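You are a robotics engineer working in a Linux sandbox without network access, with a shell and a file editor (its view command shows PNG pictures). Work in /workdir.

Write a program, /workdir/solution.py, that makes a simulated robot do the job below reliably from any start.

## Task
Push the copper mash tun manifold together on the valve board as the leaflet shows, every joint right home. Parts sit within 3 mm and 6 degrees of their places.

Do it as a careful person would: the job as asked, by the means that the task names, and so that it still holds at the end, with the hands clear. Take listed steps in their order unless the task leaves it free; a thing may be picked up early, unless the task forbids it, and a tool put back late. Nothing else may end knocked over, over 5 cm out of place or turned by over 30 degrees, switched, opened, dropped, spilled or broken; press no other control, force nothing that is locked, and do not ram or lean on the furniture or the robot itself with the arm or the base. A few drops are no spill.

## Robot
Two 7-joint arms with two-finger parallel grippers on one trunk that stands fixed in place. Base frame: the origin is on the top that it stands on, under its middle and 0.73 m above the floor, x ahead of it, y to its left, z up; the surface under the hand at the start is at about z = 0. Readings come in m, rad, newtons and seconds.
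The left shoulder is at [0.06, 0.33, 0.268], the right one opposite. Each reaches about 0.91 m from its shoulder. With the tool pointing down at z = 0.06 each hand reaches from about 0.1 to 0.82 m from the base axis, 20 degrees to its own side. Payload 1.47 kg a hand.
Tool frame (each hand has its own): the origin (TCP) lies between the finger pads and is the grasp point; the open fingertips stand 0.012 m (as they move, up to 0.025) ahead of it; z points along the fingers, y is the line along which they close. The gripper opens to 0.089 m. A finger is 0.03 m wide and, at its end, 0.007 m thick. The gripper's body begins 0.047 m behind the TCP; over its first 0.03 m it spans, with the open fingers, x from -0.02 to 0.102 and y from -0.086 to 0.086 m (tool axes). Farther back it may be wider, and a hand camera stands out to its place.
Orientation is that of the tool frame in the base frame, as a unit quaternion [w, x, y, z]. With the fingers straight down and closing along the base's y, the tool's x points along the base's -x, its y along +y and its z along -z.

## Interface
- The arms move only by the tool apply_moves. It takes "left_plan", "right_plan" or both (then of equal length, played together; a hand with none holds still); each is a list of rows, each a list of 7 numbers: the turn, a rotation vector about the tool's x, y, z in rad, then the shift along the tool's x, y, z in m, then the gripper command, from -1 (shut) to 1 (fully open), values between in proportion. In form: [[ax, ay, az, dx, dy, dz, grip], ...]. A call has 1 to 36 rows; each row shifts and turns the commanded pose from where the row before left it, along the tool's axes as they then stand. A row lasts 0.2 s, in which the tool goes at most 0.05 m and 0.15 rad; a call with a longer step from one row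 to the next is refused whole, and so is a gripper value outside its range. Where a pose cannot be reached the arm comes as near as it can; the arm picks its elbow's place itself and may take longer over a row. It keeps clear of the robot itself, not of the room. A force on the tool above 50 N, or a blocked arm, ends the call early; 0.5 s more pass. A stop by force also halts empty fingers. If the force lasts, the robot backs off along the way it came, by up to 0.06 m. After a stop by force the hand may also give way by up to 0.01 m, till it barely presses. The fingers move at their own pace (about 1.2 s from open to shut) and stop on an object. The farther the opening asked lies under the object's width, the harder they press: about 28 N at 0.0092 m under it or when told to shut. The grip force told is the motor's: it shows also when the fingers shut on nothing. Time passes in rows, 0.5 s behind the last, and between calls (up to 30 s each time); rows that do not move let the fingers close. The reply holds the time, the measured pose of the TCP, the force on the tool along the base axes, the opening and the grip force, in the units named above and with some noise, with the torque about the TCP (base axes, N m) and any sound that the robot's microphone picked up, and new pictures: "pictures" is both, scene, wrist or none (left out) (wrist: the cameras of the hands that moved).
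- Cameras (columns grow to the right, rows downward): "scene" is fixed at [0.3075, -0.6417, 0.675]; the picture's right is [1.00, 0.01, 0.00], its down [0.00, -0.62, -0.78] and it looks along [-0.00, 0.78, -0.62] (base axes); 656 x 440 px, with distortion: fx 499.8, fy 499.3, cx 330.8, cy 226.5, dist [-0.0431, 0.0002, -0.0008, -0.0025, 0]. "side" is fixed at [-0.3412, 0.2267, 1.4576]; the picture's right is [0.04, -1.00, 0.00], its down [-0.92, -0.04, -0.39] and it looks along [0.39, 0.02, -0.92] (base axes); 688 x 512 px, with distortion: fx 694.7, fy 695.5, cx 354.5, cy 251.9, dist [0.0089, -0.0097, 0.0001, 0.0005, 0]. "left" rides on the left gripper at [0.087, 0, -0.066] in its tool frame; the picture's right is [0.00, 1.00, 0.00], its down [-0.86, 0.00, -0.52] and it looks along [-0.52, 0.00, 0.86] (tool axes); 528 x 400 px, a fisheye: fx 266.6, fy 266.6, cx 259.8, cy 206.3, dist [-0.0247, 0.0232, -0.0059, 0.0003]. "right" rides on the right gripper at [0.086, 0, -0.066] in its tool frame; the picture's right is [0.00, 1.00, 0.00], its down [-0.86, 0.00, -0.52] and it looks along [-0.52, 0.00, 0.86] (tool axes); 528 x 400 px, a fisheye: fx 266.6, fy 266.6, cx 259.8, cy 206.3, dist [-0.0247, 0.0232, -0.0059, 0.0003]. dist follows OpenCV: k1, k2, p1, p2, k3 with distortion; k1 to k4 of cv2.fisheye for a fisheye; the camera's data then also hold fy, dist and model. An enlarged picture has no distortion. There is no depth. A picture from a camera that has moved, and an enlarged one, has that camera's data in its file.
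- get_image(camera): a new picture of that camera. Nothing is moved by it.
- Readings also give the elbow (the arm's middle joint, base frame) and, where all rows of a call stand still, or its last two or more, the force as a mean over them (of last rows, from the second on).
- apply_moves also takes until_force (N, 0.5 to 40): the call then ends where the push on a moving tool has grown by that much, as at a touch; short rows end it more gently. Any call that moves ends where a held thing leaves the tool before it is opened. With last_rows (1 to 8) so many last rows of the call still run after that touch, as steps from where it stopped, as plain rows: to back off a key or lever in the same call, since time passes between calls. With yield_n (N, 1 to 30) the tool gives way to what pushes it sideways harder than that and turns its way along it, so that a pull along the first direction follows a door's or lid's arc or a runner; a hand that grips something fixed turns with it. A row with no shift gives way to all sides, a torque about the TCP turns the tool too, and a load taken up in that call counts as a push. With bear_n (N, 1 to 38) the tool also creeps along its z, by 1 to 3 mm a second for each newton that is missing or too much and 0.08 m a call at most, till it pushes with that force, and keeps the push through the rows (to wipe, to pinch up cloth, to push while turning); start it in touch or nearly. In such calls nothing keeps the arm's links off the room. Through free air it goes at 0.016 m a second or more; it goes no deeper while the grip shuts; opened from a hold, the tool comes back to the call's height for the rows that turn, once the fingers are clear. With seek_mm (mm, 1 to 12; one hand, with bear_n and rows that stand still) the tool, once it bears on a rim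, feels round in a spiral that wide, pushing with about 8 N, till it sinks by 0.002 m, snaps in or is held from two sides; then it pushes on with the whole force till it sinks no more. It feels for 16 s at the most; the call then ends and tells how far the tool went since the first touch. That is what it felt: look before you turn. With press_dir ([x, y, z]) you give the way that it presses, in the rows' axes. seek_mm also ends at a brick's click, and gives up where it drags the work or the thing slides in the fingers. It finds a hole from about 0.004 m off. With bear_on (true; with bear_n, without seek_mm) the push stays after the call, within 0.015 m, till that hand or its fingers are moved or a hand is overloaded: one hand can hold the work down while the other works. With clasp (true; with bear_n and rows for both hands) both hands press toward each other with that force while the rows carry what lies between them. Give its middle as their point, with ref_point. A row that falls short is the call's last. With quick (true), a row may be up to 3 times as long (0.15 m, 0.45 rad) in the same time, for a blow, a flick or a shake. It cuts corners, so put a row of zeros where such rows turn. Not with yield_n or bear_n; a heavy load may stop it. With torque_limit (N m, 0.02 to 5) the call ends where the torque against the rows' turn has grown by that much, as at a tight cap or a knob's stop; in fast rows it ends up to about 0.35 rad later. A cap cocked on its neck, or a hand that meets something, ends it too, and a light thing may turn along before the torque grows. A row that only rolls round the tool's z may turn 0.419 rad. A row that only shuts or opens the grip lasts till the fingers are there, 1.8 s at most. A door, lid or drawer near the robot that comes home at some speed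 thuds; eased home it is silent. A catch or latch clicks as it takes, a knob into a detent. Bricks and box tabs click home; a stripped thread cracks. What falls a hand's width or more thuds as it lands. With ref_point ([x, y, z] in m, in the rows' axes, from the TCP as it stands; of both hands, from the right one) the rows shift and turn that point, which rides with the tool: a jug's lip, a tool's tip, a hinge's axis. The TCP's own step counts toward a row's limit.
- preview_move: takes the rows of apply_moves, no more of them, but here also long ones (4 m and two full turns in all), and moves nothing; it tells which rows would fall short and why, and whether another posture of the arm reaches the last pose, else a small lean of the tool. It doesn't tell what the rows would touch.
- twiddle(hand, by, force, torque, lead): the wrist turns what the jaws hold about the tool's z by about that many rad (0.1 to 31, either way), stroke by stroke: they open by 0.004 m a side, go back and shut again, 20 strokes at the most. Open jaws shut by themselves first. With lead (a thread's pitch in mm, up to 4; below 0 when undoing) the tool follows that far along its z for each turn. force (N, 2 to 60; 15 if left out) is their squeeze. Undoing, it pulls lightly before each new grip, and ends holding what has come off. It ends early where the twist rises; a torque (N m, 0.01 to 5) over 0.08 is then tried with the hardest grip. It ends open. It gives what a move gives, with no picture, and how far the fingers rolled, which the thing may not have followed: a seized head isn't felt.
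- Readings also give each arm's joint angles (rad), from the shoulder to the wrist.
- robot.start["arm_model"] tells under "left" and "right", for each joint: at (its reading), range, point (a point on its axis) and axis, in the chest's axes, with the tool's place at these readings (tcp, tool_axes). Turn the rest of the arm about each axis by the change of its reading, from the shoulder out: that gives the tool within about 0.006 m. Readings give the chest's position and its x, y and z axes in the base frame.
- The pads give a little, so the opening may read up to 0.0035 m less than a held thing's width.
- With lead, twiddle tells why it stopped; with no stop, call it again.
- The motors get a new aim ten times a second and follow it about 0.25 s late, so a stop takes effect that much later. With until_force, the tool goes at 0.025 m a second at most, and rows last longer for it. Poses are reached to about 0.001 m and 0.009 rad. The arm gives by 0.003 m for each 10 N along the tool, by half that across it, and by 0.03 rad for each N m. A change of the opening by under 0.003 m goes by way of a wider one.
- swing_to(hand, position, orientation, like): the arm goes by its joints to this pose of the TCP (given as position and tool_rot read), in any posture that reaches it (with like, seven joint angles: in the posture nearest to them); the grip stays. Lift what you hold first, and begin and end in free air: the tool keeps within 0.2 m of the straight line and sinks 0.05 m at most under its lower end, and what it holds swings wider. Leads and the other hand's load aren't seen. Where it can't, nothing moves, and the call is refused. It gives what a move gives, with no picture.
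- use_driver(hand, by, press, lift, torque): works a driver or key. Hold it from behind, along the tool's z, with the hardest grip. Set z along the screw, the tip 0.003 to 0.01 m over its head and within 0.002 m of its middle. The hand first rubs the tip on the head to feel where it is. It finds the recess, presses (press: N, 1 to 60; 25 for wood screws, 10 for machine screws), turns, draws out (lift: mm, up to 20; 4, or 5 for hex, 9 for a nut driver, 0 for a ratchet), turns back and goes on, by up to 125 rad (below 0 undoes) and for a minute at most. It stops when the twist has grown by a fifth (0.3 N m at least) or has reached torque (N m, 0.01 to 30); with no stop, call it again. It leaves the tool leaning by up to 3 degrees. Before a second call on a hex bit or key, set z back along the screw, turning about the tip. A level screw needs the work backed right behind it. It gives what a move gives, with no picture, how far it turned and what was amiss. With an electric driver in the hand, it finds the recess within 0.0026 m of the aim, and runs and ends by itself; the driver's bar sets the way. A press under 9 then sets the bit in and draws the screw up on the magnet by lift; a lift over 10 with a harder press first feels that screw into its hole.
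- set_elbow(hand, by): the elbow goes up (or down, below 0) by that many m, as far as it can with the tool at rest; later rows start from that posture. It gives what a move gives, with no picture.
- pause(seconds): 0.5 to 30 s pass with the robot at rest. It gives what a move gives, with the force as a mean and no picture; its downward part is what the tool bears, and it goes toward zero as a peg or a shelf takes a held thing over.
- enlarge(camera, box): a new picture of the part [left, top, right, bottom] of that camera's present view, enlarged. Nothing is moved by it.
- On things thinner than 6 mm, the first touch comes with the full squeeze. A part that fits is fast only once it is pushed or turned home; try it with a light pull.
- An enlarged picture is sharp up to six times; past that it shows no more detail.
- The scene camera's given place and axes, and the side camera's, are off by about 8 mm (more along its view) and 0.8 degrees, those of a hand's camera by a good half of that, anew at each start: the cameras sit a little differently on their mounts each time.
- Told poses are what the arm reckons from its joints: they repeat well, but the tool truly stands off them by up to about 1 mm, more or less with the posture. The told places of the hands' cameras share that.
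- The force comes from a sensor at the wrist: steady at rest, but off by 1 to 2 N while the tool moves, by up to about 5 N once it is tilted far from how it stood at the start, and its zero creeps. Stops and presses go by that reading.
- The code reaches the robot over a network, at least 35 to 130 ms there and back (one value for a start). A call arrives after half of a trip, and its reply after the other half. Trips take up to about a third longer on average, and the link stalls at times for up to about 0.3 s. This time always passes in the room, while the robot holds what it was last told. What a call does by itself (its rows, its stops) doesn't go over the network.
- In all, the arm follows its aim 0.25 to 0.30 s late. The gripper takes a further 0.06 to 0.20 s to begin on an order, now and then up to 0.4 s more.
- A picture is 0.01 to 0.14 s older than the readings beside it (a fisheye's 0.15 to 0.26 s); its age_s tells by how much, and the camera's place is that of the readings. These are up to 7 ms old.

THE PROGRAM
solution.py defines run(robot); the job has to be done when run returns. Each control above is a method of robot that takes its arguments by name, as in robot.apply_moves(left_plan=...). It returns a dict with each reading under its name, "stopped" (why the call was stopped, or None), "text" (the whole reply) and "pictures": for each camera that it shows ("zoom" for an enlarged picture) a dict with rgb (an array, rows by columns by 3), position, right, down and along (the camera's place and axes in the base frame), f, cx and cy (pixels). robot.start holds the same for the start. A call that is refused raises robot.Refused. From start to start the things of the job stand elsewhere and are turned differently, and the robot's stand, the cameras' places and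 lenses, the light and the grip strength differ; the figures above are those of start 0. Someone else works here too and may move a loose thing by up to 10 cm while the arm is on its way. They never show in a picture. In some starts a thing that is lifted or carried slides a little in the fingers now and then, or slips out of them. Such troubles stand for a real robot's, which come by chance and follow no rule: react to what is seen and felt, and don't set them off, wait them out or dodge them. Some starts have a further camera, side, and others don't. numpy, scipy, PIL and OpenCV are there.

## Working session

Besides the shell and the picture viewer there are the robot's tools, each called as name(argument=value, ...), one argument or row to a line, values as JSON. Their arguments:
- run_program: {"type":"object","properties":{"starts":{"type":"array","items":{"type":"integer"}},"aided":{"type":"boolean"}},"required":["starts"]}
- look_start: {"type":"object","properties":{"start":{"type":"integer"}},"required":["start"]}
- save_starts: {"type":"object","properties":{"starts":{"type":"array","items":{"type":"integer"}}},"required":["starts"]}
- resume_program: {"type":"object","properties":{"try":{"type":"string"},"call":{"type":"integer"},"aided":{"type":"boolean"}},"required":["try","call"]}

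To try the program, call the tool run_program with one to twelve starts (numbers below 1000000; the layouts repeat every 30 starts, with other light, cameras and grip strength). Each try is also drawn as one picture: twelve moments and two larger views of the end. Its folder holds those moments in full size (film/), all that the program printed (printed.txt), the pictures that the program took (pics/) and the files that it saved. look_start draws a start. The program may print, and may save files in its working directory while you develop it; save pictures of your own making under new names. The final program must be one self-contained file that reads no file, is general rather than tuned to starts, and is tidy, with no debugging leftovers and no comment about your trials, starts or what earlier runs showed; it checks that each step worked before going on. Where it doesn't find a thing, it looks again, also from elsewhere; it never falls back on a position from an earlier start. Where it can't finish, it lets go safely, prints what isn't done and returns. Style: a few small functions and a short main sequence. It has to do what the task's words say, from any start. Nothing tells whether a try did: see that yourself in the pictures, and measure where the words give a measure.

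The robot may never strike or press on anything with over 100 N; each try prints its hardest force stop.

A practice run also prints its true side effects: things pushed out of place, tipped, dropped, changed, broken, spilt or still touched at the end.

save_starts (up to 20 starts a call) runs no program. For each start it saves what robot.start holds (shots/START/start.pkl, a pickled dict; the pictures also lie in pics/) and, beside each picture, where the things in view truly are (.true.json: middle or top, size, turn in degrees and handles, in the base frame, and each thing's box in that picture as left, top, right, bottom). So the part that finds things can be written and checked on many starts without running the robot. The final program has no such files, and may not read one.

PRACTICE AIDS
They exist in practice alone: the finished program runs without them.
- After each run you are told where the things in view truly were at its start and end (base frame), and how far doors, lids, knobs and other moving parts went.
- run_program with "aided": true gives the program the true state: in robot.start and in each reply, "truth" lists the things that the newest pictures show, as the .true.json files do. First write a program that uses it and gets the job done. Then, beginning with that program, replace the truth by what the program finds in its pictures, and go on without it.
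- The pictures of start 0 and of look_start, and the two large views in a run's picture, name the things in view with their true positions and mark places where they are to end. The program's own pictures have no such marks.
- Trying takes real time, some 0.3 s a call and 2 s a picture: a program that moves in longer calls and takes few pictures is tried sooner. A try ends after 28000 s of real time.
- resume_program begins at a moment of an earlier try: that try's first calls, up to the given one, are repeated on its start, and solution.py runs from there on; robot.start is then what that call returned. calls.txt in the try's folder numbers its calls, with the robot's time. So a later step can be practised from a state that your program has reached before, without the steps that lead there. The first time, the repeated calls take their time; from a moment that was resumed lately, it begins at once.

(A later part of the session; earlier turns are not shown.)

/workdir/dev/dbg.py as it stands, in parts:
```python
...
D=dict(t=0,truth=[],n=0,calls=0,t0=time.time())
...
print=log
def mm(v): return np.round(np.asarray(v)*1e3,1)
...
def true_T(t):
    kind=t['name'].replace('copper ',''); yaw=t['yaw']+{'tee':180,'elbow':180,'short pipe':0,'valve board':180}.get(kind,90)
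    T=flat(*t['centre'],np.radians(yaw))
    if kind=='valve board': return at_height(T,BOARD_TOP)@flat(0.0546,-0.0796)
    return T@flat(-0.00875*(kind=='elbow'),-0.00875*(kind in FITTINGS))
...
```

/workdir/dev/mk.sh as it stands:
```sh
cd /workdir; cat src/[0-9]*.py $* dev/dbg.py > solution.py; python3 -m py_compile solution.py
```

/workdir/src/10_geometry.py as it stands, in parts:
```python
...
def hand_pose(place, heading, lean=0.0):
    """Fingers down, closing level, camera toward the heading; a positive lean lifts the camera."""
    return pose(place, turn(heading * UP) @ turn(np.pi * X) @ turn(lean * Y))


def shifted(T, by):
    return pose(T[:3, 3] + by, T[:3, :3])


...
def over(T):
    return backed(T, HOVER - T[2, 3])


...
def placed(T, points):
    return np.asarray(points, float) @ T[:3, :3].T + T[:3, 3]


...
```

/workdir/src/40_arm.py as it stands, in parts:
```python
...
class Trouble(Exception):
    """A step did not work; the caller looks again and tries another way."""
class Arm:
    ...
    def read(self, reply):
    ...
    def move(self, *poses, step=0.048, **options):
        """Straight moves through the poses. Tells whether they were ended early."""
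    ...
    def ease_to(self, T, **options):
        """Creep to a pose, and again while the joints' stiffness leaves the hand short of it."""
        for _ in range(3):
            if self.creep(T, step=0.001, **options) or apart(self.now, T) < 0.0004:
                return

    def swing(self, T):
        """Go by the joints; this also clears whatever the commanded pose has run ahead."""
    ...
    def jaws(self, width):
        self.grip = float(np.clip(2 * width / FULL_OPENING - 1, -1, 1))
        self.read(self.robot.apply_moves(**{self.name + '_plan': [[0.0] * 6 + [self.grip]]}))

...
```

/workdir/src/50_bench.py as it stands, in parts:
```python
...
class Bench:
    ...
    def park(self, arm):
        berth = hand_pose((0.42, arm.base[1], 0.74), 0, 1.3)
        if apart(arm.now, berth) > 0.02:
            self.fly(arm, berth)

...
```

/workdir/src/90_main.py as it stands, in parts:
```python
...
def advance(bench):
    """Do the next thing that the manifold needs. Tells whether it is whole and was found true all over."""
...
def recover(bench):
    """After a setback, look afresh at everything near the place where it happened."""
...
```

```bash
cd /workdir && for r in 011_start0 012_start5 013_start5 014_start5 015_start5 016_start5; do echo == $r; ls runs/$r | tr '\n' ' '; wc -l runs/$r/*.txt | head -3| tr '\n' ' '; done; echo; tail -30 runs/016_start5/log.txt | cut -c1-200; grep -n "text" dev/lib1.py | cut -c1-200
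```

```text
== 011_start0
calls.txt film film.png log.txt pics printed.txt solution.py   45 runs/011_start0/calls.txt   33 runs/011_start0/log.txt    0 runs/011_start0/printed.txt == 012_start5
S.pkl calls.txt film film.png log.txt pics printed.txt solution.py   141 runs/012_start5/calls.txt   113 runs/012_start5/log.txt     0 runs/012_start5/printed.txt == 013_start5
S.pkl calls.txt film film.png log.txt pics printed.txt solution.py  157 runs/013_start5/calls.txt   57 runs/013_start5/log.txt    0 runs/013_start5/printed.txt == 014_start5
S.pkl calls.txt film film.png log.txt pics printed.txt solution.py   184 runs/014_start5/calls.txt    87 runs/014_start5/log.txt     0 runs/014_start5/printed.txt == 015_start5
S.pkl calls.txt film film.png log.txt pics printed.txt solution.py  194 runs/015_start5/calls.txt   19 runs/015_start5/log.txt    0 runs/015_start5/printed.txt == 016_start5
S.pkl calls.txt film film.png log.txt pics printed.txt solution.py  218 runs/016_start5/calls.txt   36 runs/016_start5/log.txt    0 runs/016_start5/printed.txt 
20 -1.2 0.2 | -1.5 0 1 mouth [ 8.  -1.  -0.2] [-0.3  0.  -0.3]
   STATE board [0.331, 0.256] -90.0 [('copper t', [-1, -10, 31], -92.0, 0), ('short pi', [36, -2, 30], -91.0, 11), ('copper t', [83, -11, 31], -90.0, 0)]
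   STATE board [0.331, 0.256] -90.0 [('copper t', [-1, -10, 31], -92.0, 0), ('short pi', [40, -3, 29], -91.0, 12), ('copper t', [96, -11, 31], -90.0, 0)]
20 -1.2 0.2 | 0 0.8 1 mouth [ 7.4 -1.4 -0.2] [ 0.1  0.4 -1.2]
   STATE board [0.331, 0.256] -90.0 [('copper t', [-1, -10, 31], -92.0, 0), ('short pi', [37, -2, 30], -89.0, 11), ('copper t', [85, -10, 31], -90.0, 0)]
   STATE board [0.331, 0.256] -90.0 [('copper t', [-1, -10, 31], -92.0, 0), ('short pi', [40, -2, 29], -89.0, 12), ('copper t', [97, -10, 31], -90.0, 0)]
20 -1.2 0.2 | 0 -0.8 1 mouth [ 5.1 -1.8  0.1] [ 0.4 -6.2 -1.2]
   STATE board [0.331, 0.257] -89.0 [('copper t', [-1, -10, 31], -91.0, 0), ('short pi', [37, -2, 29], -93.0, 12), ('copper t', [90, -10, 31], -90.0, 1)]
   STATE board [0.331, 0.257] -89.0 [('copper t', [-1, -10, 31], -91.0, 0), ('short pi', [37, -2, 29], -93.0, 12), ('copper t', [99, -11, 32], -90.0, 0)]
20 -1.2 0.2 | 0 0 -1 mouth [ 7.7 -1.5 -0.2] [ 0.4  0.3 -1.2]
   STATE board [0.331, 0.257] -89.0 [('copper t', [-1, -10, 31], -89.0, 0), ('short pi', [36, -1, 30], -92.0, 11), ('copper t', [82, -11, 31], -90.0, 0)]
   STATE board [0.331, 0.257] -89.0 [('copper t', [-1, -10, 31], -89.0, 0), ('short pi', [44, -1, 30], -92.0, 11), ('copper t', [94, -10, 31], -90.0, 0)]
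12 -0.8 0 | 0 0 1 mouth [ 7.  -1.4  0.8] [ 0.  -0.8 -1.3]
   STATE board [0.331, 0.257] -89.0 [('copper t', [-1, -10, 31], -90.0, 0), ('short pi', [36, -1, 30], -91.0, 12), ('copper t', [90, -10, 32], -90.0, 0)]
   STATE board [0.331, 0.257] -89.0 [('copper t', [-1, -10, 31], -90.0, 0), ('short pi', [37, -1, 29], -91.0, 12), ('copper t', [102, -11, 32], -90.0, 0)]
12 -0.8 0 | 1.5 0 1 mouth [ 7.4 -2.1  0.6] [-0.2  0.6 -1.4]
   STATE board [0.331, 0.257] -89.0 [('copper t', [-1, -10, 31], -90.0, 0), ('short pi', [36, -1, 30], -89.0, 11), ('copper t', [83, -9, 31], -90.0, 0)]
   STATE board [0.331, 0.257] -89.0 [('copper t', [-1, -10, 31], -90.0, 0), ('short pi', [44, -1, 30], -90.0, 11), ('copper t', [94, -9, 31], -90.0, 0)]
12 -0.8 0 | -1.5 0 1 mouth [ 7.1 -1.7  0.5] [ 0.3  0.6 -1.5]
   STATE board [0.331, 0.257] -89.0 [('copper t', [-1, -10, 31], -91.0, 0), ('short pi', [37, -2, 30], -93.0, 11), ('copper t', [90, -12, 31], -90.0, 0)]
   STATE board [0.331, 0.257] -89.0 [('copper t', [-1, -10, 31], -91.0, 0), ('short pi', [37, -2, 29], -93.0, 12), ('copper t', [102, -12, 31], -90.0, 0)]
12 -0.8 0 | 0 0.8 1 mouth [ 6.7 -2.2  0.1] [ 0.3  0.6 -0.9]
   STATE board [0.331, 0.257] -89.0 [('copper t', [-1, -10, 31], -91.0, 0), ('short pi', [36, -2, 30], -91.0, 11), ('copper t', [83, -11, 31], -90.0, 0)]
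   STATE board [0.331, 0.257] -89.0 [('copper t', [-1, -10, 31], -91.0, 0), ('short pi', [43, -2, 30], -91.0, 11), ('copper t', [94, -11, 31], -90.0, 0)]
12 -0.8 0 | 0 -0.8 1 mouth [ 6.7 -2.1  0.1] [ 0.4 -0.1 -0.5]
   STATE board [0.331, 0.257] -89.0 [('copper t', [-1, -10, 31], -91.0, 0), ('short pi', [37, -3, 29], -93.0, 12), ('copper t', [90, -11, 31], -90.0, 0)]
   STATE board [0.331, 0.257] -89.0 [('copper t', [-1, -10, 31], -91.0, 0), ('short pi', [37, -3, 29], -93.0, 12), ('copper t', [102, -11, 31], -90.0, 0)]
12 -0.8 0 | 0 0 -1 mouth [ 7.1 -2.4 -0. ] [-0.2  0.7 -0.5]
   STATE board [0.331, 0.257] -89.0 [('copper t', [-1, -10, 31], -90.0, 0), ('short pi', [36, -2, 30], -92.0, 11), ('copper t', [83, -11, 31], -90.0, 0)]
   STATE board [0.331, 0.257] -89.0 [('copper t', [-1, -10, 31], -90.0, 0), ('short pi', [38, -2, 29], -92.0, 12), ('copper t', [95, -11, 31], -90.0, 0)]
```

```bash
cd /workdir && cat > dev/e17.py <<'E'

RESUME='/workdir/runs/026_start9/ck/100.pkl' if 0 else None
del RESUME
class Done(Exception): pass
_ph=push_home
def push_home(bench,arm,number):
    seat=bench.seat(number); T=seat@inv(arm.cargo.T); way=seat[:3,0]; other=bench.both[arm is bench.both[0]]
    def state(tag,r=None):
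        t=min(D['truth'],key=lambda t:norm(np.array(t['centre'])-seat[:3,3]))
        print(tag,'x',mm((arm.now-T)[:3,3]@way),'F',round(arm.force@way,2),'truth',mm((true_T(t)-seat)[:3,3]@way),[k for k in (r or {}) if not k.startswith(('left','right','chest'))], (r or {}).get('sound',''))
    def step(d,n,**k):
        arm.aim=arm.now if k.pop('fresh',0) else arm.aim
        rows=arm.rows([shifted(arm.aim,d*way)],abs(d)/n+1e-9); r=arm.robot.apply_moves(**{arm.name+'_plan':rows},**k); arm.aim=shifted(arm.aim,d*way); arm.read(r)
        r2=arm.robot.pause(seconds=0.5); arm.read(r2); arm.robot.get_image(camera='scene'); return r
    P=hand_pose(placed(bench.board.T,(-0.22,0.165,0.027)),0.6*other.side*-1)
    other.swing(over(P)); other.jaws(0); other.move(P,step=0.01)
    r=other.robot.apply_moves(**{other.name+'_plan':[[0.0]*6+[-1.0]]*15},bear_n=35,bear_on=True); other.read(r); print('bear',other.force)
    state('start'); step(-(arm.now-T)[:3,3]@way-0.002,8); state('near')
    for i in range(12):
        r=step(0.0007,2); state('push',r)
        if arm.force@way<-20: break
    print(r['text'][:1500])
    for i in range(14):
        r=step(-0.0008,2); state('pull',r)
    other.aim=other.now; other.move(over(P)); other.jaws(0.05); bench.park(other)
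    arm.ease_to(T,until_force=6); _ph(bench,arm,number)
    if number==1: raise Trouble('stop')
def assemble(bench):
    while len(bench.fitted)<2:
        try: advance(bench)
        except Trouble as t:
            print(t)
            if str(t)=='stop': return
            recover(bench)
E
sh dev/mk.sh dev/e17.py
```

```text
(no output)
```

run_program(
  starts=[39],
  aided=true,
)

```text
start 39: the program ran to its end; ended at 462 s after 407 calls; force stops 0; side effects: none; picture: runs/029_start39/film.png
truly, at the start (base frame, m): valve board middle [0.337, 0.054, 0.028], turned -90.0 degrees; drilled pipe middle [0.425, 0.552, 0.011], turned 63.0 degrees; stop end middle [0.308, 0.337, 0.023], turned -94.0 degrees; drilled pipe middle [0.388, 0.405, 0.02], turned -90.0 degrees; stop end middle [0.059, 0.254, 0.014], turned 166.0 degrees; drilled pipe middle [0.114, 0.514, 0.011], turned 26.0 degrees; stop end middle [0.357, 0.461, 0.023], turned 70.0 degrees; drilled pipe middle [0.457, 0.355, 0.02], turned 97.0 degrees; stop end middle [0.067, 0.086, 0.014], turned -46.0 degrees; copper tee middle [0.351, -0.367, 0.023], turned -142.0 degrees; short pipe middle [0.129, 0.017, 0.011], turned 64.0 degrees; copper tee middle [0.241, -0.397, 0.014], turned 0.0 degrees; short pipe middle [0.453, -0.182, 0.02], turned 90.0 degrees; copper tee middle [0.514, -0.277, 0.014], turned 76.0 degrees; short pipe middle [0.079, -0.121, 0.011], turned 27.0 degrees; copper elbow middle [0.316, -0.193, 0.023], turned -41.0 degrees
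truly, at the end (base frame, m): valve board middle [0.338, 0.055, 0.028], turned -90.0 degrees; drilled pipe middle [0.425, 0.552, 0.011], turned 63.0 degrees; stop end middle [0.308, 0.337, 0.023], turned -94.0 degrees; drilled pipe middle [0.388, 0.405, 0.02], turned -90.0 degrees; stop end middle [0.059, 0.254, 0.014], turned 166.0 degrees; drilled pipe middle [0.114, 0.514, 0.011], turned 26.0 degrees; stop end middle [0.357, 0.461, 0.023], turned 70.0 degrees; drilled pipe middle [0.457, 0.355, 0.02], turned 97.0 degrees; stop end middle [0.067, 0.086, 0.014], turned -46.0 degrees; copper tee middle [0.351, -0.367, 0.023], turned -142.0 degrees; short pipe middle [0.129, 0.017, 0.011], turned 64.0 degrees; copper tee middle [0.241, -0.397, 0.014], turned 0.0 degrees; short pipe middle [0.418, 0.07, 0.029], turned 90.0 degrees; copper tee middle [0.409, 0.111, 0.031], turned -90.0 degrees; short pipe middle [0.079, -0.121, 0.011], turned 27.0 degrees; copper elbow middle [0.316, -0.193, 0.023], turned -41.0 degrees
```

```bash
cd /workdir && grep -v -E "recognise|confirmed" runs/029_start39/log.txt | cut -c1-200
```

```text
[34 48s] calibrated left [-4.6 -2.7 -4.2 -2.  -1.   3.3] board [0.4178 0.1078 0.0175] 90.09 err [ 1.2 -0.8 -0. ] leaflet [0.5228 0.0301 0.    ]
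[60 82s] calibrated right [ 5.6 -1.7 11.  -3.6  9.3 -0.4] board [0.4178 0.1078 0.0175] 90.09 err [ 1.2 -0.8 -0. ] leaflet [0.5228 0.0301 0.    ]
[100 126s] PREPARED ['left', 'right'] 15 mill [ 0.019 -0.588  0.029]
[106 133s]   plan 0.7s right cost 0.64 w 0.044 z [-0.  0. -1.] lay z [ 0.   -0.01 -1.  ]
[120 163s]   carried 0.2s posture differs [ 0.99  0.42  0.    2.01 -0.01  0.72 -0.57] [ 0.46  0.49  0.57  2.   -0.39  0.77 -0.31]
[121 165s]   stop: stopped in row 10 (right hand): FORCE
[123 168s] FETCHED tee [0.0006 0.0605 0.0137]
[145 195s]   carried 0.0s 
[151 205s]     creep miss [-1.  -0.5 -0.1] F [-1.7  1.8 -2.7]
[155 216s] bear [ -9.  -10.6  33.1]
[155 216s] start x -9.1 F -1.7 truth -8.7 [] 
[158 219s] near x -1.3 F -1.3 truth -1.7 [] 
[161 221s] push x -1.2 F -1.1 truth -1.7 ['stopped', 'text', 'time', 'truth', 'pictures'] 
[164 223s] push x -0.5 F -1.1 truth -0.7 ['stopped', 'text', 'time', 'truth', 'pictures'] 
[167 225s] push x 0.2 F -1.5 truth 0.3 ['stopped', 'text', 'time', 'truth', 'pictures'] 
[170 228s] push x 1.0 F -1.4 truth 0.3 ['stopped', 'text', 'time', 'truth', 'pictures'] 
[173 230s] push x 1.5 F -0.8 truth 1.3 ['stopped', 'text', 'time', 'truth', 'pictures'] 
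[176 232s] push x 2.3 F -1.0 truth 2.3 ['stopped', 'text', 'time', 'truth', 'pictures'] 
[179 234s] push x 2.5 F -2.5 truth 2.3 ['stopped', 'text', 'time', 'truth', 'pictures'] 
[182 236s] push x 2.5 F -2.8 truth 2.3 ['stopped', 'text', 'time', 'truth', 'pictures'] 
[185 238s] push x 2.6 F -5.1 truth 2.3 ['stopped', 'text', 'time', 'truth', 'pictures'] 
[188 240s] push x 2.7 F -5.2 truth 2.3 ['stopped', 'text', 'time', 'truth', 'pictures'] 
[191 243s] push x 2.8 F -6.9 truth 2.3 ['stopped', 'text', 'time', 'truth', 'pictures'] 
[194 245s] push x 2.8 F -6.6 truth 2.3 ['stopped', 'text', 'time', 'truth', 'pictures'] 
[194 245s] time: 243.8
left_position: [0.409, 0.11, 0.0459]
left_tool_rot: [0.006, 0.708, 0.706, -0.002]
left_ft_force: [1.6, -6.8, 1.3]
left_moment: [-0.01, 0.0, -0.05]
left_finger_gap: 0.0444
left_finger_force: 28.0
left_joint angles: [0.555, 0.152, 0.005, 2.468, 0.01, 0.513, 2.122]
left_elbow: [0.1421, 0.279, 0.55]
right_position: [0.2553, -0.1119, 0.041]
right_tool_rot: [0.002, 0.954, 0.299, 0.001]
right_ft_force: [-8.9, -10.7, 34.9]
right_still pressing with: 35
right_moment: [-0.24, 0.29, 0.01]
right_finger_gap: 0.0
right_finger_force: 22.1
right_joint angles: [0.801, -0.171, 0.044, 2.876, 0.009, 0.438, 0.23]
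right_elbow: [0.0599, -0.327, 0.5659]
left joints allow a turn about the tool's z of: [5.934, -1.047]
chest position: [-0.0001, -0.0, 0.2679]
chest axes: [[1.0, 0.0, 0.0003], [0.0, 1.0, -0.0001], [-0.0003, 0.0001, 1.0]]
[197 247s] pull x 2.9 F -5.2 truth 2.3 ['stopped', 'text', 'time', 'truth', 'pictures'] 
[200 249s] pull x 2.9 F -5.2 truth 2.3 ['stopped', 'text', 'time', 'truth', 'pictures'] 
[203 251s] pull x 2.9 F -2.6 truth 2.3 ['stopped', 'text', 'time', 'truth', 'pictures'] 
[206 253s] pull x 2.9 F -1.1 truth 2.3 ['stopped', 'text', 'time', 'truth', 'pictures'] 
[209 256s] pull x 2.8 F 1.6 truth 2.3 ['stopped', 'text', 'time', 'truth', 'pictures'] 
[212 258s] pull x 2.8 F 1.3 truth 2.3 ['stopped', 'text', 'time', 'truth', 'pictures'] 
[215 260s] pull x 2.1 F 1.7 truth 1.3 ['stopped', 'text', 'time', 'truth', 'pictures'] 
[218 262s] pull x 1.3 F 2.1 truth 1.3 ['stopped', 'text', 'time', 'truth', 'pictures'] 
[221 264s] pull x 0.7 F 2.1 truth 0.3 ['stopped', 'text', 'time', 'truth', 'pictures'] 
[224 266s] pull x -0.1 F 2.2 truth -0.7 ['stopped', 'text', 'time', 'truth', 'pictures'] 
[227 268s] pull x -1.0 F 2.0 truth -1.7 ['stopped', 'text', 'time', 'truth', 'pictures'] 
[230 271s] pull x -1.9 F 2.2 truth -2.7 ['stopped', 'text', 'time', 'truth', 'pictures'] 
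[233 273s] pull x -2.5 F 1.8 truth -2.7 ['stopped', 'text', 'time', 'truth', 'pictures'] 
[236 275s] pull x -3.4 F 2.4 truth -3.7 ['stopped', 'text', 'time', 'truth', 'pictures'] 
[241 283s]     creep miss [-2.9 -0.1 -0.3] F [-1.6  2.  -2.9]
[242 284s]     creep miss [ 0.1 -0.  -0.1] F [-1.3  1.5 -3.1]
[243 285s]     creep miss [-0.3  0.1 -0.1] F [-1.3  1.3 -2.8]
[249 290s]   measured 0 [-0.5  0.5] fault 1.4 left
[249 290s] JOINED 0 left 1 0.63 0:[-0.5 0.5]T[-1.7 0.8]
[255 296s]   plan 0.8s right cost 0.65 w 0.022 z [ 0. -0. -1.] lay z [-0.    0.02 -1.  ]
[269 322s]   carried 0.0s 
[270 325s]   stop: stopped in row 11 (right hand): FORCE
[272 328s] FETCHED short pipe [-0.037   0.061   0.0115]
[294 358s]   carried 0.0s 
[300 368s]     creep miss [ 0.5  0.3 -0.2] F [ 0.3  0.3 -0. ]
[304 380s] bear [-9.9 -9.6 37.1]
[304 380s] start x -8.2 F 0.3 truth -8.7 [] 
[307 383s] near x -2.2 F 0.1 truth -2.7 [] 
[310 385s] push x -1.0 F 0.5 truth -1.7 ['stopped', 'text', 'time', 'truth', 'pictures'] 
[313 387s] push x -0.0 F 0.0 truth -0.7 ['stopped', 'text', 'time', 'truth', 'pictures'] 
[316 389s] push x -0.0 F 0.4 truth -0.7 ['stopped', 'text', 'time', 'truth', 'pictures'] 
[319 392s] push x 1.0 F 0.4 truth 0.3 ['stopped', 'text', 'time', 'truth', 'pictures'] 
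[322 394s] push x 1.0 F 0.3 truth 0.3 ['stopped', 'text', 'time', 'truth', 'pictures'] 
[325 396s] push x 2.3 F -0.1 truth 1.3 ['stopped', 'text', 'time', 'truth', 'pictures'] 
[328 398s] push x 2.3 F 0.1 truth 1.3 ['stopped', 'text', 'time', 'truth', 'pictures'] 
[331 400s] push x 3.2 F -0.2 truth 2.3 ['stopped', 'text', 'time', 'truth', 'pictures'] 
[334 402s] push x 3.2 F -0.1 truth 2.3 ['stopped', 'text', 'time', 'truth', 'pictures'] 
[337 404s] push x 3.5 F -2.4 truth 2.3 ['stopped', 'text', 'time', 'truth', 'pictures'] 
[340 407s] push x 3.5 F -2.3 truth 3.3 ['stopped', 'text', 'time', 'truth', 'pictures'] 
[343 409s] push x 3.7 F -4.5 truth 3.3 ['stopped', 'text', 'time', 'truth', 'pictures'] 
[343 409s] time: 407.7
left_position: [0.4181, 0.0633, 0.049]
left_tool_rot: [-0.002, 0.705, 0.709, -0.001]
left_ft_force: [1.0, -4.7, -1.3]
left_moment: [-0.1, 0.03, -0.05]
left_finger_gap: 0.0216
left_finger_force: 28.1
left_joint angles: [0.646, 0.236, -0.005, 2.328, 0.003, 0.581, 2.213]
left_elbow: [0.156, 0.2579, 0.5407]
right_position: [0.2537, -0.1116, 0.041]
right_tool_rot: [-0.001, 0.954, 0.298, 0.0]
right_ft_force: [-8.4, -8.9, 36.4]
right_still pressing with: 35
right_moment: [-0.2, 0.34, 0.01]
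right_finger_gap: 0.0
right_finger_force: 21.8
right_joint angles: [0.805, -0.175, 0.045, 2.88, 0.023, 0.436, 0.222]
right_elbow: [0.059, -0.3279, 0.5659]
left joints allow a turn about the tool's z of: [5.934, -0.873]
chest position: [-0.0001, -0.0, 0.2679]
chest axes: [[1.0, 0.0, 0.0003], [0.0, 1.0, -0.0002], [-0.0003, 0.0002, 1.0]]
[346 411s] pull x 3.7 F -2.7 truth 3.3 ['stopped', 'text', 'time', 'truth', 'pictures'] 
[349 413s] pull x 3.6 F -0.5 truth 3.3 ['stopped', 'text', 'time', 'truth', 'pictures'] 
[352 415s] pull x 3.6 F -0.5 truth 3.3 ['stopped', 'text', 'time', 'truth', 'pictures'] 
[355 417s] pull x 2.0 F -0.0 truth 1.3 ['stopped', 'text', 'time', 'truth', 'pictures'] 
[358 420s] pull x 1.2 F 0.2 truth 0.3 ['stopped', 'text', 'time', 'truth', 'pictures'] 
[361 422s] pull x 1.2 F 0.2 truth 0.3 ['stopped', 'text', 'time', 'truth', 'pictures'] 
[364 424s] pull x 0.5 F 0.1 truth -0.7 ['stopped', 'text', 'time', 'truth', 'pictures'] 
[367 426s] pull x -0.9 F 0.1 truth -1.7 ['stopped', 'text', 'time', 'truth', 'pictures'] 
[370 428s] pull x -1.7 F -0.1 truth -2.7 ['stopped', 'text', 'time', 'truth', 'pictures'] 
[373 430s] pull x -1.7 F 0.3 truth -2.7 ['stopped', 'text', 'time', 'truth', 'pictures'] 
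[376 432s] pull x -3.2 F 0.3 truth -3.7 ['stopped', 'text', 'time', 'truth', 'pictures'] 
[379 435s] pull x -4.0 F 0.4 truth -4.7 ['stopped', 'text', 'time', 'truth', 'pictures'] 
[382 437s] pull x -5.0 F -0.0 truth -5.7 ['stopped', 'text', 'time', 'truth', 'pictures'] 
[385 439s] pull x -5.0 F 0.3 truth -5.7 ['stopped', 'text', 'time', 'truth', 'pictures'] 
[390 447s]     creep miss [-0.7 -0.2 -0.1] F [-1.   0.2 -2.5]
[391 448s]     creep miss [-0.3 -0.5 -0.3] F [-0.9  0.1 -2.5]
[392 449s]     creep miss [-0.  -0.  -0.3] F [-0.9 -0.9 -2.8]
[393 450s]     creep miss [-0.4  0.5 -0.2] F [-1.7 -1.2 -4.1]
[394 450s]     creep miss [ 0.1  0.6 -0.1] F [-1.  -0.  -4.4]
[395 451s]     creep miss [ 0.3  0.3 -0.1] F [-0.9  1.  -3.9]
[401 456s]   measured 0 [1.9 0.3] fault 1.1 left
[405 458s]   measured 1 [-0.9  0.3] fault 3.1 left
[405 458s] stop
[405 458s] FINISHED 0:[1.9 0.3]T[1.2 -0.3] 1:[-0.9 0.3]T[-2.3 -0.4]
[406 458s] TRUE errors [  1.3   2.8  76.3  72.8 151.2 147.8 118.3 277.5 345.5 416.  487.8 193.7 199.2 230.4 278.8] worst 487.8
[406 458s] The manifold is together, with every part measured at its place.
[407 462s] END real 393 cpu 23
```

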